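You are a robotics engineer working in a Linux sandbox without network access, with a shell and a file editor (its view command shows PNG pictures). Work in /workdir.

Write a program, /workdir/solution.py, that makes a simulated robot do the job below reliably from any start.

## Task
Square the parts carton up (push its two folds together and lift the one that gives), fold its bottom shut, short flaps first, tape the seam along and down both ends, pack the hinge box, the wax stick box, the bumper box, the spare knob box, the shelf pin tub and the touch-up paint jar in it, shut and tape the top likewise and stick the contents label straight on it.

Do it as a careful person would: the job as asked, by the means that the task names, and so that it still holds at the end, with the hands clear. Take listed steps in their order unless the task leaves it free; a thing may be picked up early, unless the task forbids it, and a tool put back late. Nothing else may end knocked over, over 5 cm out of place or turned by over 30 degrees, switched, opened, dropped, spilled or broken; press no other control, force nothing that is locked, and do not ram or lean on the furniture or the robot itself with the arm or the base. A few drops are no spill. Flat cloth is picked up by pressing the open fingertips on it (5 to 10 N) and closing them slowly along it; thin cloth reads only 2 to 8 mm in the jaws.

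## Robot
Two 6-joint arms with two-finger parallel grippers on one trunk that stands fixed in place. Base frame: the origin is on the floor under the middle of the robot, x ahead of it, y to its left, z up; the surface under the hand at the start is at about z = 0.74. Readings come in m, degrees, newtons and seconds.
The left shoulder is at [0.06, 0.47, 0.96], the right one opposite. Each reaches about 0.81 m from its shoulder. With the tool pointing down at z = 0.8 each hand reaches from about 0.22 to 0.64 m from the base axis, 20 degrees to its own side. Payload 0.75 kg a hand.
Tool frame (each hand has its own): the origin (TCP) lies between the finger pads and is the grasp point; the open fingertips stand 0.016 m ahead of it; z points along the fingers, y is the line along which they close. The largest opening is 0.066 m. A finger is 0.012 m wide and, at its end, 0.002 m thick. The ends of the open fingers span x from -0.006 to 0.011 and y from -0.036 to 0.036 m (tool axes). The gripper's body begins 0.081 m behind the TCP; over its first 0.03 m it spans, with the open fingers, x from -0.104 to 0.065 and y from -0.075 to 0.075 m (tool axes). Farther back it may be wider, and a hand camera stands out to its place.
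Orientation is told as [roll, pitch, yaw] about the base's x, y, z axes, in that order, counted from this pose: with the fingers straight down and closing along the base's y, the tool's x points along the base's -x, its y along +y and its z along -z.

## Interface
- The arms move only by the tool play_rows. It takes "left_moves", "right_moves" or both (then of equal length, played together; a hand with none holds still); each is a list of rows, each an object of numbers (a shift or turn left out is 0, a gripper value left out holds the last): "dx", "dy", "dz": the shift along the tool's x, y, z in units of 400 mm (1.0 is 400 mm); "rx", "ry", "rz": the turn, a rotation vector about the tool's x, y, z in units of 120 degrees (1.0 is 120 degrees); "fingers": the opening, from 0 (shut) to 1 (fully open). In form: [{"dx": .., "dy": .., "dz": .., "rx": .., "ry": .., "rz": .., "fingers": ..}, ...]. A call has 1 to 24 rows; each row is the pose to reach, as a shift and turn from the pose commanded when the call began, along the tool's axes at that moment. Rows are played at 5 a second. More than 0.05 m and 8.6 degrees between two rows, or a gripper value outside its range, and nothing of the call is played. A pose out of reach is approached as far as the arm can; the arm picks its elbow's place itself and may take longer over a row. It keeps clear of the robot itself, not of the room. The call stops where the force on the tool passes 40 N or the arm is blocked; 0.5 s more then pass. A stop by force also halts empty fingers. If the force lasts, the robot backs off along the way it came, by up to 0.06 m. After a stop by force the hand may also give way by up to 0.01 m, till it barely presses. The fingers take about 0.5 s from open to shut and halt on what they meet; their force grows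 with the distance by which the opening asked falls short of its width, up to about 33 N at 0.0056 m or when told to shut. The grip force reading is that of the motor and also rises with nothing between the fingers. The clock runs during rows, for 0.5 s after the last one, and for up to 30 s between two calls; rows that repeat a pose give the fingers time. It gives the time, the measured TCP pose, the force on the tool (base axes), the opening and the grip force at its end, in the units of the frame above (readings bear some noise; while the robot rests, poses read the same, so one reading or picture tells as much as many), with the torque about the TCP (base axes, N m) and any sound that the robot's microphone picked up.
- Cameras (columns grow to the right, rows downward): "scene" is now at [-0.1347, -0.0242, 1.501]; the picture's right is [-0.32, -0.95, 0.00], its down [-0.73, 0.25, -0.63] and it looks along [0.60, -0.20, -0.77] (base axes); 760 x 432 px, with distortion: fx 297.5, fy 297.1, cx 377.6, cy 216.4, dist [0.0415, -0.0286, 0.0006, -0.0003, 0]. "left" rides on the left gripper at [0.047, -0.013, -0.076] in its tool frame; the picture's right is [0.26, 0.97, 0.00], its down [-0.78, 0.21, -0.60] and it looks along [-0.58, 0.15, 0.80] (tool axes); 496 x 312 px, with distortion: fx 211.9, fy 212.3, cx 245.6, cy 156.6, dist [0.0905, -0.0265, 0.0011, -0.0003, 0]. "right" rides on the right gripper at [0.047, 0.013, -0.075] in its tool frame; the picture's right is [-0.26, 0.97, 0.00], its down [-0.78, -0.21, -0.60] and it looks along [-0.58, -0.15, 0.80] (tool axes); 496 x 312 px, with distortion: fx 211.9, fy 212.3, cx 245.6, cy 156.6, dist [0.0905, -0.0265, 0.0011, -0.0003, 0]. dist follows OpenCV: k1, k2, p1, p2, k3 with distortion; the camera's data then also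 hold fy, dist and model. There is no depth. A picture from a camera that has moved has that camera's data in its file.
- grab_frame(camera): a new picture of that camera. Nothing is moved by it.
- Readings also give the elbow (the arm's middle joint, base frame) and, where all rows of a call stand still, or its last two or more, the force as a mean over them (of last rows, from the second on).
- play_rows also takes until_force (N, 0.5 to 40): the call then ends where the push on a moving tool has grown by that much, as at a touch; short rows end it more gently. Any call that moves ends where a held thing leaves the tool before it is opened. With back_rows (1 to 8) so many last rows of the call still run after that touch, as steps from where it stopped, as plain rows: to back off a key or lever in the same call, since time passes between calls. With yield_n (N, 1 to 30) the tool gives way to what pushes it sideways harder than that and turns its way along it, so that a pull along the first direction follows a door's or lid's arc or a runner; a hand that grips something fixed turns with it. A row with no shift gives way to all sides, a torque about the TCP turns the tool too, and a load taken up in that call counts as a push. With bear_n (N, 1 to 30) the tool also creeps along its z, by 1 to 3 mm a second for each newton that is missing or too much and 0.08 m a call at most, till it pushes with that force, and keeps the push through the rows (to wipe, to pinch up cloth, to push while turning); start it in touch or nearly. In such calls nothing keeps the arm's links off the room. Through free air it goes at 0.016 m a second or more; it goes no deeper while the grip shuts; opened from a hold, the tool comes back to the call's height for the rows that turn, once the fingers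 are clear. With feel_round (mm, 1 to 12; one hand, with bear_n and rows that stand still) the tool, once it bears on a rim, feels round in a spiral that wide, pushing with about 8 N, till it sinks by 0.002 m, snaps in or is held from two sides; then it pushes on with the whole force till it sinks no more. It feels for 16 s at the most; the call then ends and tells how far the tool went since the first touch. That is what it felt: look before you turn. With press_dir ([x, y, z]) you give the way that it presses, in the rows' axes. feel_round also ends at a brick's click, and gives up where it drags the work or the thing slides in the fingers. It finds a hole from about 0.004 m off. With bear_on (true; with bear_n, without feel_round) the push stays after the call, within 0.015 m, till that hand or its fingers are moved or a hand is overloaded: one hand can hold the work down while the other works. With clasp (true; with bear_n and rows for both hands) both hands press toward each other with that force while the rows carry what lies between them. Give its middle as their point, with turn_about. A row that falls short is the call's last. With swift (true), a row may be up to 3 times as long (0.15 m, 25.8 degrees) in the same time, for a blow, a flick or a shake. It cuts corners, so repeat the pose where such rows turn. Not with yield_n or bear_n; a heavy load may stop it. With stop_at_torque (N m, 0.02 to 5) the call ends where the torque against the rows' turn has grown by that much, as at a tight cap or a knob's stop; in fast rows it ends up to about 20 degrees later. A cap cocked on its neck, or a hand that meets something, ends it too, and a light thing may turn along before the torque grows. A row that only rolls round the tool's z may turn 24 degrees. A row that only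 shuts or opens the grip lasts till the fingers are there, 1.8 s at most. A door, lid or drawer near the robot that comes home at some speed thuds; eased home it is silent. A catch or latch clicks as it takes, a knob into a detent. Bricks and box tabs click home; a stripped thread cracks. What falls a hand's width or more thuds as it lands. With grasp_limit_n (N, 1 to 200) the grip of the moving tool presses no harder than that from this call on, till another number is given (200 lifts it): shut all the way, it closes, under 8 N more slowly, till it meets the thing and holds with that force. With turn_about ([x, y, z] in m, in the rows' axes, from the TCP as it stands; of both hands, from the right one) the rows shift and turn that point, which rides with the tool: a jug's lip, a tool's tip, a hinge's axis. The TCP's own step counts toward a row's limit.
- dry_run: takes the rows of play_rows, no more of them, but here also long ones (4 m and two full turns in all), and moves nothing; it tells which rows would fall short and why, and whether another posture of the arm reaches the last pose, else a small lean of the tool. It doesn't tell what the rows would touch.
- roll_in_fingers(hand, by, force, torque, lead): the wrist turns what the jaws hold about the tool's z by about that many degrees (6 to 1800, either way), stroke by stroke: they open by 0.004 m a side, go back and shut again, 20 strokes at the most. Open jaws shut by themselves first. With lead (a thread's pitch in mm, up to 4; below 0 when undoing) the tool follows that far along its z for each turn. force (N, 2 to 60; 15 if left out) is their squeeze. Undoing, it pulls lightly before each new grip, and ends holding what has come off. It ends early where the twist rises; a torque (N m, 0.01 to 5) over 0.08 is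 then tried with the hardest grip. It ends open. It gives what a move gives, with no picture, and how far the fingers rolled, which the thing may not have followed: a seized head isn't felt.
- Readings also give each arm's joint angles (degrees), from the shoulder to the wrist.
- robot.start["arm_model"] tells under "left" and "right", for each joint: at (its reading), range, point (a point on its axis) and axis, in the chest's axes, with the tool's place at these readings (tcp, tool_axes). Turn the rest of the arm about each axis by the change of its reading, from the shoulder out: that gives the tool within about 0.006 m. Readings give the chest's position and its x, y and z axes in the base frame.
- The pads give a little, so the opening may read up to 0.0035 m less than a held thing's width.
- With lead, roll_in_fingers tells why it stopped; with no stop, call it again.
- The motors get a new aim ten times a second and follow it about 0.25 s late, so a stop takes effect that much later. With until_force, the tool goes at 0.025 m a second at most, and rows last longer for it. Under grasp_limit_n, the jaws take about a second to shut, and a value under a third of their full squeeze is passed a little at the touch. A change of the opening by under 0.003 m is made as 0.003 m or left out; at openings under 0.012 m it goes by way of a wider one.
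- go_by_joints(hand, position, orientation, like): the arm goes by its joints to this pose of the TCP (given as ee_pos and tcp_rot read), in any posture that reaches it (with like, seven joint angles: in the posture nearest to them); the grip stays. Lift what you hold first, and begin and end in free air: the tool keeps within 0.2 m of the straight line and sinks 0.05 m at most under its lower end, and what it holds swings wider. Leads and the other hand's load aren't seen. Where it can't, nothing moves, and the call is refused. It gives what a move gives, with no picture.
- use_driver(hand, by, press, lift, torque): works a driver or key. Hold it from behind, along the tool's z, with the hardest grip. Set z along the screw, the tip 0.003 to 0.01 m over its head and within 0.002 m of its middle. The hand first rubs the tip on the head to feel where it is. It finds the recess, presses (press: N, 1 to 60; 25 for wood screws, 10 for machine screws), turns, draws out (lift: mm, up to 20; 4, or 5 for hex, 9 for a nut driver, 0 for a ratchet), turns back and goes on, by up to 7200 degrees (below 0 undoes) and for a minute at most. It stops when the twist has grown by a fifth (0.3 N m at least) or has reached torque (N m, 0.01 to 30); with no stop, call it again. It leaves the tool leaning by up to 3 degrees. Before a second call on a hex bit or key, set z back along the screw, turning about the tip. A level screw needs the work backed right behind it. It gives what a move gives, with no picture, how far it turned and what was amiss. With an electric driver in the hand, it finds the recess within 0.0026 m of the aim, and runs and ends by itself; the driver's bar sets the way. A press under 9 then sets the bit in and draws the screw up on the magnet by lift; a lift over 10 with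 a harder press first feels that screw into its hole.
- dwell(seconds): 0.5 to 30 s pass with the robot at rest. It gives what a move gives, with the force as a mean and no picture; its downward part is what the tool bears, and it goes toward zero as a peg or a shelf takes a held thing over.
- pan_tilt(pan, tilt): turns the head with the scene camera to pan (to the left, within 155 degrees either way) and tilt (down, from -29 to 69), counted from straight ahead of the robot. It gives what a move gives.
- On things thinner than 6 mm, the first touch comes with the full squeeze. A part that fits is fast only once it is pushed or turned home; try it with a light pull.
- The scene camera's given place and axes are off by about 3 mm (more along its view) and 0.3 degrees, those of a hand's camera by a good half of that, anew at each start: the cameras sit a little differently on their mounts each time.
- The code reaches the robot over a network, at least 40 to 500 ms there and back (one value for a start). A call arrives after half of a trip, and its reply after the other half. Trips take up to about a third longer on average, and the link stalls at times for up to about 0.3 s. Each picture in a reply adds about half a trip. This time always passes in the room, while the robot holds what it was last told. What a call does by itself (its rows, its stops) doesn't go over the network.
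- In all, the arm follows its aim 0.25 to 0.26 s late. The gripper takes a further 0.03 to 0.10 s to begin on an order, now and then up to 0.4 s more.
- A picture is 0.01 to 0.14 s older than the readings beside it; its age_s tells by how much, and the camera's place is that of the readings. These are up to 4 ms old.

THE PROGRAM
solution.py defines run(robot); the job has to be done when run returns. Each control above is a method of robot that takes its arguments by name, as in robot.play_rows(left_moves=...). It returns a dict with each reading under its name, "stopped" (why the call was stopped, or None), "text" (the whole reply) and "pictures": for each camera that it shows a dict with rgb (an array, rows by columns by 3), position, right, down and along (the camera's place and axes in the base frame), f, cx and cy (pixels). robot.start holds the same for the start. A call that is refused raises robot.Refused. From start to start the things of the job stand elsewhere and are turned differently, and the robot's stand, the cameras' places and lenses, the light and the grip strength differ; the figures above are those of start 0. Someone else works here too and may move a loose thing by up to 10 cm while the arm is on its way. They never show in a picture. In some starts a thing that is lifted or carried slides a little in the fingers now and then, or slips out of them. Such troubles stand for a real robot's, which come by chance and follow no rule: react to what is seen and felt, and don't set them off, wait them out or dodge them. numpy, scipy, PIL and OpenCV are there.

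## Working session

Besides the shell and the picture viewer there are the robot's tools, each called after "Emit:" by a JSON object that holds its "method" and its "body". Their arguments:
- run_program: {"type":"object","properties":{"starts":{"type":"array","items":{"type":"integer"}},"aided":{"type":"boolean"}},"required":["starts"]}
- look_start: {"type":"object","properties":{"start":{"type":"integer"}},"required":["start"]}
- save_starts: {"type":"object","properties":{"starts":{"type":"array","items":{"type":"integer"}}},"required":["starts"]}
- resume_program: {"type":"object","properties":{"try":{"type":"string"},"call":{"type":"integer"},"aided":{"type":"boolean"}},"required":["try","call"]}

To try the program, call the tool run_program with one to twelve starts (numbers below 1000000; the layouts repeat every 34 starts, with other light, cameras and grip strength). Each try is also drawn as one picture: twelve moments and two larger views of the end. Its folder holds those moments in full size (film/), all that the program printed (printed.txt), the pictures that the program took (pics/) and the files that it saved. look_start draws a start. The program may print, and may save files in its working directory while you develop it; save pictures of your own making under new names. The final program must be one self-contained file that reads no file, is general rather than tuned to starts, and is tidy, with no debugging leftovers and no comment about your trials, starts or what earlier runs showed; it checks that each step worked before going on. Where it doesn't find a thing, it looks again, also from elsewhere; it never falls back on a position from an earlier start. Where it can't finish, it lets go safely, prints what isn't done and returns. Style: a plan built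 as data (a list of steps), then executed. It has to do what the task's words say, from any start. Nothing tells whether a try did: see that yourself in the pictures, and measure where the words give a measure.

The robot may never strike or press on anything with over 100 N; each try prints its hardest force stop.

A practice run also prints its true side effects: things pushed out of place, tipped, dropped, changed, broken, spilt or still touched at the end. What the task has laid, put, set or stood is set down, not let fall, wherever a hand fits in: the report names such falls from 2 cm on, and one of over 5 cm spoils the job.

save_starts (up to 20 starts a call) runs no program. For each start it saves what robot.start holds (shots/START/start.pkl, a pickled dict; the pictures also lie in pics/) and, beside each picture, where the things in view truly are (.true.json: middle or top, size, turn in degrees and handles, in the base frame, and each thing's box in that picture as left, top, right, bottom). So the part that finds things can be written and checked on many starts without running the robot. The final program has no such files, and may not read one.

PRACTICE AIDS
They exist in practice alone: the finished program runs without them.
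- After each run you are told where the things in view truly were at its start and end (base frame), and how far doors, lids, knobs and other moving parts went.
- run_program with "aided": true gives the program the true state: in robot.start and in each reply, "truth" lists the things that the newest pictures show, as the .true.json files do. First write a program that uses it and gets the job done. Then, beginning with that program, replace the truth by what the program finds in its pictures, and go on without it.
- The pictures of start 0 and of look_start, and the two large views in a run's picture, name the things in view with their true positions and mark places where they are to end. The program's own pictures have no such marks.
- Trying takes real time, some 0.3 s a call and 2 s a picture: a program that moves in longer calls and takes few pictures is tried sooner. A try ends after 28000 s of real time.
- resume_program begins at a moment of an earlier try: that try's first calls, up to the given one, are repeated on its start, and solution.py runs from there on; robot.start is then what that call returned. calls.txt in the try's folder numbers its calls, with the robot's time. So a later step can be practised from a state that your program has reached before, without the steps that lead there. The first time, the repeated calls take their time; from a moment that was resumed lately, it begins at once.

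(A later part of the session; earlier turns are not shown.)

```bash
cd /workdir && wc -c src/*.py final.py && cat src/plan.py && sed -n 1,330p src/skills.py
```

```text
   738 src/calib.py
  8329 src/cam.py
  5496 src/carton.py
 17297 src/core.py
  5812 src/dev.py
  7307 src/dev2.py
 11726 src/finding.py
  6323 src/old_skills.py
  3478 src/plan.py
 36015 src/skills.py
  5124 src/steps0.py
  3695 src/steps1.py
  5276 src/things.py
  9192 src/vision.py
 10578 src/ways.py
 12359 src/world.py
118624 final.py
267369 total


# ---------------------------------------------------------------- the plan

class Job(Labeller):
    def empty_hands(self):
        """Stop pressing, and put down what the hands hold."""
        for hand in HANDS:
            if self.arm[hand].push.any():
                self.lift_off(hand)
        if "gun" not in self.things and self.held[R] is not None:
            self.return_gun()
        for hand, (item, grip) in self.carried.items():
            if item.name not in self.things and item.name not in self.packed and self.held[hand] is not None:
                self.set_down(hand, item, grip)

    def look_round(self):
        """Find the loose items again."""
        loose = [name for name in self.items if name not in self.packed]
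        for name in loose:
            self.note_item(self.items[name])
        if loose:
            self.note_items(self.scene(10), loose)

    def look_for_carton(self, before):
        """Find the carton again, as it is thought to be or as it was before."""
        if before is not None:
            view = self.scene()
            fits = [fit for guess in (before, self.carton) for fit in (fit_carton(guess, [view]), find_carton(guess, view))]
            carton, share = max(fits, key=lambda fit: fit[1])
            check(self, "carton", carton, share)  # DEV
            self.note_carton(carton if share > 0.8 else before)

    def attempt(self, action, *arguments):
        try:
            action(self, *arguments)
        except (Trouble, self.robot.Refused) as trouble:
            print("Trouble:", trouble)
            return False
        return True

    def carry_out(self, step):
        """Do a step; after any trouble, clear the hands, look again and start it anew."""
        before = self.carton
        for _ in range(step.tries):
            if all(self.attempt(*action) for action in step.actions):
                return True
            for action in ((Job.empty_hands,), (Job.rest,), (Job.look_round,), (Job.look_for_carton, before)):
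                self.attempt(*action)
        return False


Step = namedtuple("Step", "what actions tries", defaults=(4,))


def closing(end, stance):
    place = Job.bring_to_closing_place, stance
    return [Step(f"fold the {end} shut, short flaps first", [place, (Job.fold, "short"), (Job.fold, "long")]),
            Step(f"tape the {end}", [place, (Job.tape,)])]


PLAN = [
    Step("calibrate the arms and cameras", [(Job.calibrate,)], 2),
    Step("find the things", [(Job.survey,)]),
    *(Step("set the items aside", [(Job.clear_one,)], 5) for _ in ITEMS),
    Step("square the carton up", [(Job.slide_flat,), (Job.square,), (Job.check_square,)], 5),
    Step("stand the carton bottom up", [(Job.bring_to_closing_place, ON_FLAPS)]),
    *closing("bottom", ON_FLAPS),
    Step("turn the carton over", [(Job.bring_to_packing_place,)]),
    *(Step(f"pack the {name}", [(Job.bring_to_packing_place,), (Job.pack, name)], 5) for name in BERTHS),
    *closing("top", UPRIGHT),
    Step("lay the label on", [(Job.take_label,), (Job.lay_label,)]),
    Step("press the label on, straight", [(Job.press_label,)], 2),
]


def run(robot):
    MOUNT.update(NOMINAL)
    job = Job(robot)
    for number, step in enumerate(PLAN):
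        if not job.carry_out(step):
            print("Not done:", "; ".join(dict.fromkeys(left.what for left in PLAN[number:])))
            break
    else:
        print("The carton is packed, taped and labelled.")
    job.attempt(Job.rest)


# ---------------------------------------------------------------- getting one's bearings

class Surveyor(Planner):
    lifted = False

    def __init__(self, robot):
        super().__init__(robot)
        self.head, self.items, self.packed, self.carried = None, {}, [], {}
        self.carton = self.placed = self.placed_for = None

    def scene(self, pan=-10, tilt=52):
        if self.head != (pan, tilt):
            self.call("pan_tilt", pan=pan, tilt=tilt)
            self.call("dwell", seconds=0.5)
            self.head = pan, tilt
        return self.look("scene")

    def rest(self, *hands):
        """Take the arms out of the head camera's view, unless they hold or press something."""
        for hand in hands or HANDS:
            busy = self.held[hand] is not None or self.arm[hand].push.any()
            if not busy and np.linalg.norm(self.target(hand)[0] - REST[hand][0]) > 0.03:
                self.transfer(hand, ik(hand, *REST[hand]))

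    def calibrate(self):
        """Find the errors of the joints, mounts and cameras from views of the taped rectangle."""
        self.swing(REST, {L: 1, R: 1})
        shots = [("scene", self.scene(*head), None) for head in ((-50, 58), (15, 50), (-20, 52))]
        mark = find_mark(shots[-1][1])
        for hand in HANDS:
            for p, angles in CALIBRATION_POSES[hand]:
                self.swing({hand: (vec(*p), aim(*angles))})
                self.call("dwell", seconds=0.5)
                shots.append((hand, self.picture(hand), self.arm[hand].q))
            self.swing({hand: REST[hand]})
        fit, support = fit_calibration(shots, mark)
        print(support, fit["mark"])  # DEV
        if min(support[L], support[R]) < 3:
            raise Trouble("the hand cameras see too little of the marked work place")
        self.use_calibration(fit)

    def use_calibration(self, fit):
        self.fit = fit  # DEV
        MOUNT.update(fit["mount"])
        self.camera_fix, self.mark = fit["camera"], vec(*fit["mark"], TABLE)
        for hand, arm in self.arm.items():
            arm.goal, arm.offset = arm.goal + fit["offset"][hand], fit["offset"][hand]
        self.things["back of the bench"] = [block(self.mark + vec(0.28, 0, 0.13), (0.2, 0.46, 0.26)),
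                                            block(self.mark + vec(0.32, 1.0, 0.14), (0.2, 0.7, 0.28))]

    def map_bench(self):
        self.rest()
        views = [self.scene(35), self.scene(10)]
        self.clutter = Clutter(views, self.mark)
        return views[-1]

    def survey(self):
        """Find all the things of the job, and the bare places on the bench."""
        view = self.map_bench()
        self.see_feeder()
        self.note_items(view, ITEMS)
        self.see_gun()
        self.see_flat()
        missing = [name for name in ITEMS if name not in self.items]
        if missing:
            raise Trouble(f"cannot find the {missing[0]}")

    def search(self, what, find, fit, pans):
        """Find a thing with the head camera, if need be from other directions and with the arms out of the way."""
        for pan in pans:
            view = self.scene(pan)
            thing, score = find(view)
            thing, share = fit(thing, [view])
            check(self, what, thing, score, share)  # DEV
            if score > 0.3 and share > 0.6:
                return thing
            self.rest()
        raise Trouble(f"cannot find the {what}")

    def see_feeder(self):
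        self.feeder = self.search("label", lambda view: find_label(view, (0.35, self.mark[1] + 0.17), (0.8, self.mark[1] + 0.65)),
                                  fit_label, (0, 10, -10))
        self.things.update(feeder=self.feeder.blocks(), label=self.feeder.label_blocks())
        return self.feeder

    def see_gun(self):
        self.gun = self.search("tape gun", lambda view: find_gun(view, (0.18, -1.05), (0.85, self.mark[1] - 0.1)), fit_gun, (-35, -45, -25))
        self.things["gun"] = self.gun.blocks()
        return self.gun

    def see_flat(self):
        """Find the carton lying flat or, once its fold has been lifted, opened by any angle."""
        if self.lifted:
            view = self.scene(-20)
            tube, share = max((fit_carton(lying_tube(self.flat, angle), [view]) for angle in (85, 65, 45, 22)), key=lambda fit: fit[1])
            check(self, "carton", tube, share)  # DEV
            if share > 0.8 and tube.shear < 80:
                self.flat, self.things["carton"] = flattened(tube), tube.blocks()
                return self.flat
        self.flat = self.search("flat carton", lambda view: find_flat(view, (0.12, -0.85), (0.8, 0.2)), fit_flat, (-20, -30, -10))
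        self.things["carton"] = self.flat.blocks()
        return self.flat

    def note_item(self, item):
        self.items[item.name], self.things[item.name] = item, item.blocks()

    def all_but(self, name):
        """The blocks of the things that an item can neither be in nor on."""
        return self.blocks((name, "robot", "bench", "label", "carton"))

    def note_items(self, view, names):
        """Note where the picture shows the items, unless they are seen, or may be hidden, where they are known to be."""
        for name in names:
            known = self.items.get(name)
            item, sure = find_item(name, view, self.mark + vec(-0.18, -0.05, 0), (0.72, 0.8), self.all_but(name))
            check(self, name, item, sure, filling(known, view) if known else -1)  # DEV
            if known is not None and (np.linalg.norm(item.foot - known.foot) < 0.012 or likeness(known, view) > min(sure, 0.45)
                                      or view.sees(known.points(), self.blocks((name, "bench"))).mean() < 0.4):
                continue
            if sure > (0.3 if item.round else 0.13):
                self.note_item(item)


# ---------------------------------------------------------------- moving the items

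class Handler(Surveyor):
    @staticmethod
    def pick_way(item, grip):
        p, axes = placed(grip, item.foot, rot(Z, item.yaw))
        return [(p - back * axes[:, 2], axes) for back in (0.08, 0.035, 0)] + [(p + 0.06 * Z, axes)]

    def rate_grip(self, hand, item, grip):
        return self.rate(hand, self.pick_way(item, grip), item.fingers(0.02), (item.name, "bench"))

    def ranked_grips(self, hand, item, grips):
        """(rating, the item as seen from the end that is gripped, grip), best first."""
        options = [(min(self.rate_grip(hand, held, grip), 0.014) - 0.004 * (1 + grip[1][2, 2]) - 0.02 * (1 - grip[1][1, 1])
                    - 0.00001 * abs(wrap(held.yaw)), held, grip) for held in item.symmetries() for grip in grips]
        return sorted(options, key=lambda option: -option[0])

    def see_item(self, hand, known):
        """Find an item with a hand's camera, near where it is known to be."""
        view = self.look(hand)
        seen, sure = find_item(known.name, view, known.foot - 0.13, known.foot + 0.13, self.all_but(known.name))
        check(self, known.name, seen, sure, filling(known, view))  # DEV
        if (sure < 0.25 or np.linalg.norm(seen.foot - known.foot) > 0.04) and filling(known, view) > 0.7:
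            seen = Item(known.name, known.foot, known.yaw, known.size)
        elif sure < 0.2:
            raise Missing(f"the {known.name} is not where it was")
        self.note_item(seen)
        return seen

    def pick(self, hand, name, choose):
        """Pick an item up; choose(item) gives the item as it is to be gripped, and the grip."""
        for _ in range(4):
            item, grip = choose(self.items[name])
            self.make_ready(hand, self.pick_way(item, grip), 1)
            self.settle(hand)
            seen = self.see_item(hand, self.items[name])
            seen.yaw = item.yaw + (0 if item.round else wrap(seen.yaw - item.yaw, 90 if name == KNOB else 180))
            if np.linalg.norm(seen.foot - item.foot) < 0.012 and abs(seen.yaw - item.yaw) < 12:
                break
        else:
            raise Trouble(f"the {name} does not keep its place")
        _, near, at, up = self.pick_way(seen, grip)
        slant = seen.size[1] * (1 / grip[1][1, 1] - 1) * 1.6
        self.go(hand, *near, fingers=seen.fingers(0.02 + slant))
        self.settle(hand)
        self.go(hand, *at, step=0.012)
        self.settle(hand, 0.003, 1)
        show(self, hand, 'pick')  # DEV
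        width = self.grip(hand, 0)
        print('  width', width)  # DEV
        if not -0.006 < width - seen.size[1] < 0.006 + slant:
            self.grip(hand, 1)
            self.go(hand, *up)
            raise Trouble(f"the fingers missed the {name}")
        del self.things[name]
        self.held[hand], self.arm[hand].load, self.carried[hand] = seen.balls(grip), (0.6, np.zeros(3)), (seen, grip)
        self.go(hand, *up, step=0.02)
        self.check_holding(hand, seen.size[1])
        return seen, grip

    def check_holding(self, hand, width):
        if self.arm[hand].opening < width - 0.01:
            self.let_go(hand)
            raise Slipped(f"something slipped out of the {hand} hand")

    def set_down(self, hand, item, grip):
        hover, near, at, up = self.pick_way(item, grip)
        self.make_ready(hand, [up, at, hover])
        self.go(hand, *raised(at, 0.015))
        self.settle(hand)
        self.check_holding(hand, item.size[1])
        self.go(hand, *raised(at, -0.002), step=0.008)
        self.let_go(hand)
        self.grip(hand, (self.arm[hand].opening + 0.014) / FULL_OPENING)
        self.trace({hand: [near, hover]})
        self.note_item(item)

    def can_be_packed(self, item):
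        return self.ranked_grips(L, item, packing_grips(item)[:1])[0][0] > 0.006

    def free_spot(self, hand, item, grip, places, yaws, margin, suits):
        """The item at the first of the places where it can be set down, and which suits it."""
        stack = stacked(self.blocks((item.name, "bench")))
        for place in places:
            for yaw in yaws:
                spot = Item(item.name, place, yaw, item.size)
                outline = np.vstack([spot.points(), place + np.outer((1, -1), heading(yaw + 90)) * (item.size[1] / 2 + 0.009)])
                if (self.clutter.room(outline) > margin and distances(outline, stack).min() > 0.025
                        and self.rate_grip(hand, spot, grip) > 0.008 and suits(spot)):
                    return spot
        return None

    def move_item(self, hand, name, grips, *where):
        """Bring an item to a free spot; the arguments after its grips are those of free_spot."""
        spots = []

        def choose(item):
            for rating, held, grip in self.ranked_grips(hand, item, grips(item))[:8]:
                spots.append(rating > 0.002 and self.free_spot(hand, held, grip, *where))
                if spots[-1]:
                    print('  grip', hand, round(rating, 4), round(held.yaw), turn_of(grip[1] @ DOWN).round(), spots[-1].foot, spots[-1].yaw)  # DEV
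                    return held, grip
            raise OutOfReach(f"the {hand} hand finds no grip on the {name}")

        _, grip = self.pick(hand, name, choose)
        self.set_down(hand, spots[-1], grip)

    def aside(self):
        """The items that stand out of the way of the work on the carton."""
        return [item for item in self.items.values() if item.foot[1] > 0.30]

    def leaves_all_in_reach(self, spot):
        known, self.things[spot.name] = self.things[spot.name], spot.blocks()
        near = [item for item in self.aside() if item.name != spot.name and np.linalg.norm(item.foot - spot.foot) < 0.17]
        good = all(map(self.can_be_packed, [spot] + near))
        self.things[spot.name] = known
        return good

    def bring_nearer(self, name):
        """Bring an item that the left hand cannot take well to the middle of the bench."""
        self.map_bench()
        item = self.items[name]
        ways = [(R, square_grips, 0.004), (L, slanting_grips, 0), (R, slanting_grips, 0)]
        hand, grips, _ = max(ways, key=lambda way: self.ranked_grips(way[0], item, way[1](item))[0][0] + way[2])
        middle = vec(0.36, 0.02, TABLE) if hand == R else vec(0.42, 0.1, TABLE)
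        places = sorted((middle + vec(x, y, 0) for x in np.arange(-0.08, 0.14, 0.02) for y in np.arange(-0.1, 0.16, 0.02)),
                        key=lambda p: np.linalg.norm(p - middle))
        self.move_item(hand, name, grips, places, (0, 180, 40, -140, -45, 135, 90, -90), 0.012,
                       lambda spot: self.ranked_grips(L, spot, square_grips(spot))[0][0] > 0.01)
        if hand == R:
            self.rest(R)

    def set_aside(self, name):
        item = self.items[name]
        if self.ranked_grips(L, item, square_grips(item))[0][0] < 0.007:
            self.bring_nearer(name)
        places = [vec(x, y, TABLE) for x in np.arange(0.28, 0.54, 0.015) for y in np.arange(0.315, 0.72, 0.005)]
        places = sorted((p for p in places if self.clutter.room([p]) > 0.03), key=lambda p: 0.03 * p[1] + 0.01 * p[0] - self.clutter.room([p]))
        self.move_item(L, name, square_grips, places, (0, 180), 0.003, self.leaves_all_in_reach)

    def clear_one(self):
        """Set aside the nearest item that is in the way of the work on the carton."""
        waiting = [item for item in self.items.values() if item not in self.aside()]
        if waiting:
            self.set_aside(min(waiting, key=lambda item: np.linalg.norm(item.foot - MOUNT[L][0])).name)
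            self.note_items(self.scene(10), [item.name for item in self.items.values() if item not in self.aside()])


# ---------------------------------------------------------------- squaring and carrying the carton

NOT_CARTON = ("carton", "bench")
CLASP_FINGERS, SHUT = {L: 0, R: 0.85}, {L: 0, R: 0}


class Erector(Handler):
    def note_carton(self, carton):
        self.carton, self.things["carton"] = carton, carton.blocks()
        return carton

    def see_carton(self):
        for pan in (-10, -10, 5, -25):
            view = self.scene(pan)
            carton, share = fit_carton(self.carton, [view])
            if share < 0.85:
                carton, share = max((carton, share), find_carton(self.carton, view), key=lambda fit: fit[1])
            check(self, "carton", carton, share)  # DEV
            if share > 0.8:
                return self.note_carton(carton)
            self.rest()
        raise Trouble(f"cannot find the carton {self.carton.stance}")

    def get_ready(self, see, ways, fingers):
        """Bring the hands to the first poses of ways(thing), and again if the thing has been moved meanwhile."""
        thing = see()
        for _ in range(4):
            planned = ways(thing)
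            for hand in planned:
                self.make_ready(hand, planned[hand], fingers[hand])
            thing = see()
            if all(np.linalg.norm(ways(thing)[hand][0][0] - planned[hand][0][0]) < 0.012 for hand in planned):
                return thing
        raise Trouble("the carton does not keep its place")

    def squaring_ratings(self, flat):
        tube = lying_tube(flat)
        yield self.clearance(flat.surface()) - 0.005
        yield self.clearance(Carton(flat.at(-0.145), flat.yaw, LYING, shear=-45).surface()) - 0.005
        left, right = squaring_ways(flat)
        yield self.rate(L, left, 0, NOT_CARTON)
        yield self.rate(R, sum(right, []), 1, NOT_CARTON)
        yield self.rate_both(joined(beside((tube.centre, tube.yaw, 90)), clasp(tube.centre, tube.yaw, 90)),
                             CLASP_FINGERS, NOT_CARTON)

    def slide_flat(self):
        """Drag the flat carton to where both hands can work on it."""
        _, goal = best_of((Flat(*at) for at in places_round(0.39, -0.305, -90, (-0.048, 0.04, -0.06, 0.04), (0, 6, -6, 12, 18))),
                          self.squaring_ratings, 0.012)
        print('  goal', goal.middle, goal.yaw)  # DEV
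        for force in (10, 10, 12, 15, 18):
            flat = self.see_flat()
            if flat.angle > 10 or np.linalg.norm(flat.middle - goal.middle) < 0.008 and abs(flat.yaw - goal.yaw) < 3:
                return
            way = press_way(self.get_ready(self.see_flat, lambda flat: {R: press_way(flat, goal)}, {R: 1}), goal, force)
            self.trace({R: way[:3]}, step=0.015)
            self.trace({R: way[3:]}, step=0.015, turn=3)
```

```bash
cd /workdir && sed -n 330,732p src/skills.py
```

```text
            self.trace({R: way[3:]}, step=0.015, turn=3)
        if min(self.squaring_ratings(self.see_flat())) < 0.003:
            raise Trouble("the flat carton does not slide to its place")

    def square(self):
        """Push the folds together, lift the right one and bend the carton past the square, so that it stays open."""
        def ways(flat):
            left, right = squaring_ways(flat)
            return {L: left, R: sum(right, [])}

        if self.flat.angle > 70:
            return
        left, (push, lift, over, back) = squaring_ways(self.get_ready(self.see_flat, ways, {L: 0, R: 1}))
        self.trace({L: left[:1], R: push[:1]})
        for hand in HANDS:
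            self.settle(hand)
        self.trace({L: left[1:2], R: push[1:2]}, step=0.015)
        self.lifted = True
        self.trace({L: left[2:3], R: push[2:]}, step=0.006); show(self, L); show(self, R); carton(self)
        self.trace({R: lift}, step=0.01); show(self, R); carton(self)
        self.trace({L: left[3:]}); carton(self)
        self.trace({R: over}, step=0.015); show(self, R); carton(self)
        self.call("dwell", seconds=2)
        self.trace({R: back}, step=0.015); carton(self)

    def check_square(self):
        flat = self.see_flat()
        if flat.angle <= 70:
            raise Trouble("the carton does not stay open")
        self.note_carton(lying_tube(flat, flat.angle))

    def carry_ratings(self, K, goal):
        stages = carry_stages(K, goal)
        yield min(0.02, self.clearance(carried_surface(K, stages)) - 0.005) + max(0, 0.02 - self.clearance(K.surface()))
        ways = carry_ways(stages)
        yield min(self.reach(hand, ways[hand]) for hand in HANDS) + 0.005
        yield self.rate_both({hand: way[5:] for hand, way in ways.items()}, CLASP_FINGERS, NOT_CARTON)

    def stands_well(self, ratings):
        K, placed = self.carton, self.placed
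        if ratings == self.placed_for and np.linalg.norm(K.centre - placed.centre) < 0.015 and abs(K.yaw - placed.yaw) < 5:
            return True
        return all(rating > 0.005 for rating in ratings(K))

    def see_placed_carton(self):
        K = self.see_carton()
        if not self.stands_well(self.placed_for):
            raise Trouble("the carton is not where it was put")
        return K

    def relocate(self, ratings, places, stance, anyway=False):
        """Bring the carton to the best rated of the places, unless it stands well where it is."""
        K = goal = self.see_carton()
        if anyway or K.stance != stance or not self.stands_well(ratings):
            rating, goal = best_of((Carton(*at, stance, K.flaps if K.stance == stance else (0, 0)) for at in places),
                                   lambda goal: one_by_one(ratings(goal), self.carry_ratings(K, goal)), 0.014)
            if rating < -0.004:
                raise OutOfReach("there is no place for the carton that both hands can reach")
            print('  goal', goal.centre, goal.yaw)  # DEV
            self.carry(goal)
        self.placed, self.placed_for = goal, ratings

    def carry(self, goal):
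        """Clasp the carton between both hands, lift it, turn it about its length and set it down at the goal."""
        K = self.get_ready(self.see_carton, lambda K: carry_ways(carry_stages(K, goal)), CLASP_FINGERS)
        (first, *over, last), force = carry_stages(K, goal), CARRIES[K.stance, goal.stance].force
        self.trace(clasp(*first, gap=0.014))
        for hand in HANDS:
            self.settle(hand)
        self.trace(joined(clasp(*first, gap=0.001), clasp(*first, force=force)), step=0.007); show(self, L); show(self, R); carton(self)
        self.trace(clasp(*over[0], force=force), step=0.015); box_truth(self)
        self.trace(joined(*(clasp(*stage, force=force) for stage in over[1:])), step=0.015, turn=5); show(self, L); show(self, R); box_truth(self)
        self.trace(clasp(last[0] + 0.012 * Z, *last[1:], force=force), step=0.015)
        self.trace(clasp(last[0] - 0.004 * Z, *last[1:], force=force), step=0.006)
        self.note_carton(goal)
        skew = 0.0
        for _ in range(3 if goal.stance == ON_FLAPS and goal.flaps[0] < 30 else 0):
            if abs(self.see_carton().shear) < 1.2:
                break
            skew = np.clip(skew + self.carton.shear, -8, 8)
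            self.trace(clasp(*last, force=force, skew=skew))
        self.trace(joined(clasp(*last, skew=skew), clasp(*last, gap=0.012, skew=skew), beside(last)), step=0.008)
        self.see_carton()


# ---------------------------------------------------------------- shutting and taping

FOLD_TO = {"short": 140, "long": 86}


class Sealer(Erector):
    jammed = None

    def closing_ratings(self, K):
        yield self.clearance(K.surface()) - 0.005
        way = sum(tape_ways(K, GUN_GRIP), [])
        yield self.reach(R, way) - 0.005
        yield self.rate(L, side_hold_way(K), 0, NOT_CARTON)
        holding = arm_balls(L, ik(L, *side_hold_way(K)[-1][:2]), 0)
        yield min(gap_between(holding, arm_balls(R, q, 0.022, GUN_HELD)) for q in postures_for(R, way[8:])[0][1][::2]) - 0.003
        held, self.held[R] = self.held[R], GUN_HELD
        rating = min(self.rate(R, part, 0.33, NOT_CARTON + ("gun",)) + spare for part, spare in ((way[:5], 0.016), (way[4:], 0)))
        self.held[R] = held
        yield rating
        yield self.rate(L, hold_way(K), 1, NOT_CARTON)
        for kind, angle in FOLD_TO.items():
            yield self.rate_both(flap_ways(K, kind, -20, angle), SHUT, NOT_CARTON)

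    def bring_to_closing_place(self, stance):
        places = places_round(0.378, -0.125, -64, (-0.048, 0.03, -0.06, 0.035), (0, -4, 4, 8, -7))
        self.relocate(self.closing_ratings, places, stance, anyway=stance == ON_FLAPS and self.jammed == "short")

    def lag(self, hand):
        """How far the hand is from where it should be."""
        return float(np.linalg.norm(self.pose(hand)[0] - self.target(hand)[0]))

    def fold(self, kind):
        """Fold a pair of flaps far enough for their creases to set, and let them spring back."""
        if self.carton.flaps[1] > 30:
            return
        top, self.jammed = FOLD_TO[kind], None
        K = self.get_ready(self.see_placed_carton, lambda K: dict(reversed(flap_ways(K, kind, -20, top).items())), SHUT)
        self.trace({hand: way[:1] for hand, way in flap_ways(K, kind, -20, top).items()})
        for hand in HANDS:
            self.settle(hand)
        for first, last in ((-20, 30), (30, 80), (80, top)):
            went = self.trace(flap_ways(K, kind, first, last), step=0.015); show(self, L); show(self, R); carton(self)
            if not went or last < 90 and max(map(self.lag, HANDS)) > 0.016:
                self.jammed = kind
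                self.trace(flap_ways(K, kind, first, -20, 0))
                raise Trouble(f"the {kind} flaps jam")
        self.call("dwell", seconds=12 if kind == "short" else 3); carton(self)
        self.trace(flap_ways(K, kind, top, 55 if kind == "short" else 30, 0), step=0.015)
        self.trace({hand: [raised(self.target(hand), 0.05)] for hand in HANDS})
        self.note_carton(K.with_flaps(84, 0 if kind == "short" else 50))
        self.see_carton()

    def press(self, way, fingers):
        self.make_ready(L, way, fingers)
        self.settle(L)
        self.trace({L: way[1:]}, step=0.012); show(self, L, 'press'); carton(self)

    def lift_off(self, hand):
        p, axes = self.target(hand)
        self.trace({hand: [(p + 0.01 * Z, axes), (p + 0.035 * Z - 0.025 * axes[:, 2], axes)]}, step=0.008)

    def gun_ways(self, gun, grip=GUN_GRIP):
        """The ways down to the gun and up with it, with the least tilt that the wrist allows."""
        for tilt in range(6, 24, 2):
            down, up = gun_way(gun, grip, tilt), raising_way(gun, grip, tilt)
            try:
                margin, path = postures_for(R, down + up)[0]
            except OutOfReach:
                continue
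            if min(margin, *(joint_margin(q - self.arm[R].offset) for q in path)) > 2.5:
                print('  tilt', tilt)  # DEV
                return down, up
        raise OutOfReach("the right hand does not reach the tape gun")

    def take_gun(self):
        self.rest(R)
        gun = self.get_ready(self.see_gun, lambda gun: {R: sum(self.gun_ways(gun), [])}, {R: 0.7})
        self.settle(R)
        seen, share = fit_gun(gun, [self.look(R)]); check(self, "tape gun", seen, share)
        self.gun = seen if share > 0.5 else gun
        (above, near, at), up = self.gun_ways(self.gun)
        self.go(R, *near)
        self.settle(R)
        self.go(R, *at, step=0.015)
        self.settle(R, 0.003, 1); show(self, R, 'gun')
        width = self.grip(R, 0); print('  gun', width, self.reply['right_grip_force'])
        if not 0.014 < width < 0.036:
            self.grip(R, 0.7)
            self.go(R, *above)
            raise Trouble("the fingers missed the tape gun's handle")
        del self.things["gun"]
        self.hold_gun(GUN_GRIP)
        self.trace({R: up[:1]}, step=0.006); show(self, R); self.look(R); true_grip(self, GUN_GRIP)
        self.trace({R: up[1:-1]}, step=0.015); show(self, R); true_grip(self, GUN_GRIP)
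        self.trace({R: up[-1:]}, step=0.015); show(self, R); true_grip(self, GUN_GRIP)

    def hold_gun(self, grip):
        self.gun_grip, self.held[R] = grip, in_tool(GUN_BALLS, grip)
        self.arm[R].load = 4.3, (vec(0.11, 0.01, 0) - grip[0]) @ grip[1]
        self.arm[R].point = (ROLLER - grip[0]) @ grip[1]

    def see_gun_in_hand(self):
        self.check_holding(R, 0.022)
        views = [self.look(R), self.scene(-25)]
        grip, share = fit_grip(GUN_RED, gun_edges, self.gun_grip, self.pose(R), views, (0.012, 0.006, 0.003))
        print('  gun grip', grip[0], turn_of(grip[1] @ GUN_GRIP[1].T).round(1), round(share, 2)); true_grip(self, self.gun_grip)  # DEV
        if share < 0.3 or pivot_between(grip, self.gun_grip) < 6:
            grip = self.gun_grip[0] + (share > 0.3) * (grip[0] - self.gun_grip[0]) * X, self.gun_grip[1]
        self.hold_gun(grip)
        return grip

    def return_gun(self):
        down, up = self.gun_ways(self.gun, self.gun_grip)
        self.make_ready(R, (down + up)[::-1])
        down, up = self.gun_ways(self.gun, self.see_gun_in_hand())
        self.go(R, *raised(up[-2], 0.015))
        self.settle(R)
        self.trace({R: up[-2::-1]}, step=0.012); show(self, R)
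        self.let_go(R)
        self.trace({R: [between(up[0], down[-1], 0.5)]})
        self.grip(R, 0.7)
        self.trace({R: down[-2::-1]})
        self.things["gun"] = self.gun.blocks()

    def roll(self, K, first, last):
        """Lead the gun through these parts of its way along the carton."""
        grip = self.see_gun_in_hand()
        parts = tape_ways(K, grip)
        if self.reach(R, sum(parts[first:], [])) < 0.002:
            raise Trouble("the tape gun has turned in the fingers")
        for number in range(first, last + 1):
            for point in parts[number]:
                self.trace({R: [point]}, step=0.01); print(self.n, gun_true(self, K, grip))
            if number in (0, 1, 3):
                self.settle(R)

    def tape(self):
        K = self.see_placed_carton()
        self.rest(L)
        self.take_gun()
        self.make_ready(R, sum(tape_ways(K, self.gun_grip), []))
        K = self.get_ready(self.see_placed_carton, lambda K: {L: hold_way(K)}, {L: 1})
        self.press(hold_way(K), 1)
        self.note_carton(K.with_flaps(90, 90))
        K = self.see_carton()
        self.roll(K, 0, 2)
        self.lift_off(L)
        self.press(side_hold_way(K), 0)
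        self.roll(K, 3, 5)
        self.lift_off(L)
        self.return_gun()
        self.rest(L)
        self.check_tape()

    def check_tape(self):
        """Each hand's camera looks at its end of the strip."""
        K = self.see_carton()
        for hand, side in ((R, 1), (L, -1)):
            view = self.view_from(hand, K.at(side * 0.27, 0, 0.12), K.at(side * 0.1, 0, -0.02))
            places = [(side * along, 0.002) for along in (0.01, 0.04, 0.07, 0.1)] + [(side * 0.124, up) for up in (-0.012, -0.022, -0.032)]
            print('  tape', [round(tape_contrast(view, K, side * .124, -d / 100), 1) for d in range(1, 8)])  # DEV
            if any(tape_contrast(view, K, *place) < 0.15 for place in places):
                raise Trouble("the tape does not run along the whole seam and down both ends")


# ---------------------------------------------------------------- packing and labelling

class Packer(Sealer):
    def rate_berth(self, K, item, grip):
        return self.rate(L, packing_way(K, item, grip), item.fingers(0.01), NOT_CARTON + (item.name,))

    def packing_ratings(self, K):
        yield self.clearance(K.surface()) - 0.005
        yield 0.008 + 0.3 * (self.clutter.bare_to - K.surface()[:, 1].max())
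        for item in map(self.items.get, BERTHS):
            yield max(self.rate_berth(K, item, grip) for grip in packing_grips(item))
        stage = carry_stages(K, K)[0]
        yield self.rate_both(joined(beside(stage), clasp(*stage)), CLASP_FINGERS, NOT_CARTON)

    def bring_to_packing_place(self):
        self.relocate(self.packing_ratings, places_round(0.36, 0, -78, (-0.048, 0.04, -0.075, 0.05), (0, 6, -6, 12, -12, 18)), UPRIGHT)

    def packing_grip(self, item):
        """The item as it is to be gripped, and the grip; None if the left hand cannot bring it from its place to its berth."""
        grips = [grip for grip in packing_grips(item) if self.rate_berth(self.carton, item, grip) > 0.002]
        options = [option for grip in grips for option in self.ranked_grips(L, item, [grip])[:1] if option[0] > 0]
        return max(options, key=lambda option: min(option[0], 0.005))[1:] if options else None

    def pack(self, name):
        def choose(item):
            choice = self.packing_grip(item)
            if choice is None:
                raise OutOfReach(f"the left hand cannot bring the {name} into the carton")
            return choice

        try:
            if self.packing_grip(self.items[name]) is None:
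                self.set_aside(name)
            self.put_in(*self.pick(L, name, choose))
        except Missing as trouble:
            print("Looking into the carton, as", trouble)
        K = self.carton
        share = share_inside(self.items[name], K, self.view_from(L, K.at(0, 0, 0.27), K.at(0, 0, -0.08))); print('  inside', share); in_carton(self, name)
        if share < 0.55:
            raise Trouble(f"the {name} is not in the carton")
        self.things.pop(name, None)
        self.packed.append(name)

    def lower_in(self, way):
        """Lower the held item between the flaps; if something is in the way, go up again."""
        self.go(L, *way[0])
        self.settle(L)
        for pose in way[1:3]:
            if not self.go(L, *pose, step=0.012) or self.lag(L) > 0.016:
                show(self, L, 'blocked')  # DEV
                self.go(L, vec(*self.target(L)[0][:2], way[0][0][2]), step=0.015)
                return False
            self.settle(L, 0.002, 2); show(self, L, 'in')
        return True

    def put_in(self, item, grip):
        for inset in (0.25, 0.45, 0.05):
            K = self.get_ready(self.see_placed_carton, lambda K: {L: packing_way(K, item, grip, inset)}, {L: None})
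            way = packing_way(K, item, grip, inset)
            self.check_holding(L, item.size[1])
            if self.lower_in(way):
                break
        else:
            raise Trouble(f"the way into the carton is blocked for the {item.name}")
        self.trace({L: way[3:]}, step=0.006)
        self.settle(L, 0.003, 1); show(self, L, 'at')
        self.check_holding(L, item.size[1])
        self.let_go(L)
        self.grip(L, item.fingers(0.01))
        self.go(L, *raised(way[-1], 0.03), step=0.012)
        self.go(L, *raised(way[-1], way[0][0][2] - way[-1][0][2]))


LABEL_TURNS = (-55, -60, -50, -65, -45, -70)


class Labeller(Packer):
    def rate_turn(self, K, turn):
        """How well the label can be brought onto the carton with the fingers turned so far from its length."""
        skip = NOT_CARTON + ("label",)
        return min(self.rate(L, laying_way(K, turn), 0, skip), self.rate(L, pinching_way(self.feeder, turn), 0.35, skip, K.blocks()) + 0.002)

    def label_ratings(self, K):
        yield self.clearance(K.surface()) - 0.005
        yield self.rate(R, dab_way(K, 0.046) + dab_way(K, -0.048), 0.7, NOT_CARTON)
        yield best_of(LABEL_TURNS, lambda turn: [self.rate_turn(K, turn)], 0.014)[0]

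    def take_label(self):
        """Put the carton where the label can be laid on it, and peel the label off the feeder."""
        if self.held[L] is not None:
            return
        self.see_feeder()
        self.relocate(self.label_ratings, places_round(0.355, -0.15, -56, (-0.036, 0.03, -0.06, 0.065), (0, -5, 5, -10)), UPRIGHT)
        K = self.see_placed_carton()
        _, self.turn = best_of(LABEL_TURNS, lambda turn: [self.rate_turn(K, turn)], 0.014)
        feeder = self.get_ready(self.see_feeder, lambda feeder: {L: pinching_way(feeder, self.turn)}, {L: 0.35})
        _, near, at, *up = pinching_way(feeder, self.turn)
        self.go(L, *near)
        self.settle(L)
        self.go(L, *at, step=0.01)
        self.settle(L); show(self, L)
        self.grip(L, 0)
        self.trace({L: up}, step=0.008); label_true(self, K)
        del self.things["label"]
        self.held[L] = np.array([(0, 0, 0.02, 0.01)])

    def label_pivot(self):
        """How far the label has turned between the fingers."""
        p, axes = self.pose(L)
        for pan in (-10, 5, -25):
            pivot, share = fit_hanging_label(p + 0.016 * axes[:, 2], axes @ pinch_axes(0, self.turn).T, self.scene(pan))
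            print('  label pivot', pivot, share)  # DEV
            if share > 0.5:
                return pivot if abs(pivot) > 3 else 0.0
        self.let_go(L)
        self.grip(L, 0.35)
        raise Trouble("the label is not between the fingers")

    def lay_label(self):
        """Lay the label down; the right hand holds it there while the left one lets go."""
        K = self.get_ready(self.see_carton, lambda K: {L: laying_way(K, self.turn)}, {L: None}); label_true(self, K)
        way = laying_way(K, self.turn - self.label_pivot())
        self.go(L, *way[1])
        self.settle(L)
        self.trace({L: way[2:-2]}, step=0.005); label_true(self, K); show(self, L)
        self.make_ready(R, dab_way(K, 0.03), 0.7)
        self.settle(R)
        self.trace({R: dab_way(K, 0.03)[1:]}, step=0.01); label_true(self, K)
        self.let_go(L)
        self.grip(L, 0.15)
        self.trace({L: way[-2:-1]}, step=0.004)
        self.trace({L: way[-1:]}); label_true(self, K)

    def press_label(self):
        """Press the label on all along, and see that it lies straight on the carton."""
        K = self.carton
        self.rest(L)
        if self.arm[R].push.any():
            self.trace({R: dab_way(K, 0.03)[1:2]}, step=0.012)
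        else:
            self.make_ready(R, dab_way(K, 0.046), 0.7)
        for along in (0.046, 0, -0.025, -0.048):
            _, over, on = dab_way(K, along)
            self.trace({R: [over, on]}, step=0.012); label_true(self, K)
            self.trace({R: [over]}, step=0.012)
        self.trace({R: dab_way(K, along)[:1]})
        self.rest()
        K = self.see_carton(); label_true(self, K)
        top = K.at(0, 0, 0.002)
        label = self.search("label on the carton", lambda view: find_label(view, top - 0.12, top + 0.12, top[2], K.yaw), fit_label, (-10, 5, -25))
        print('  label at', (label.middle - top) @ rot(Z, K.yaw), label.yaw - K.yaw)  # DEV
        if abs(label.yaw - K.yaw) > 6:
            raise Trouble("the label is not straight")
```

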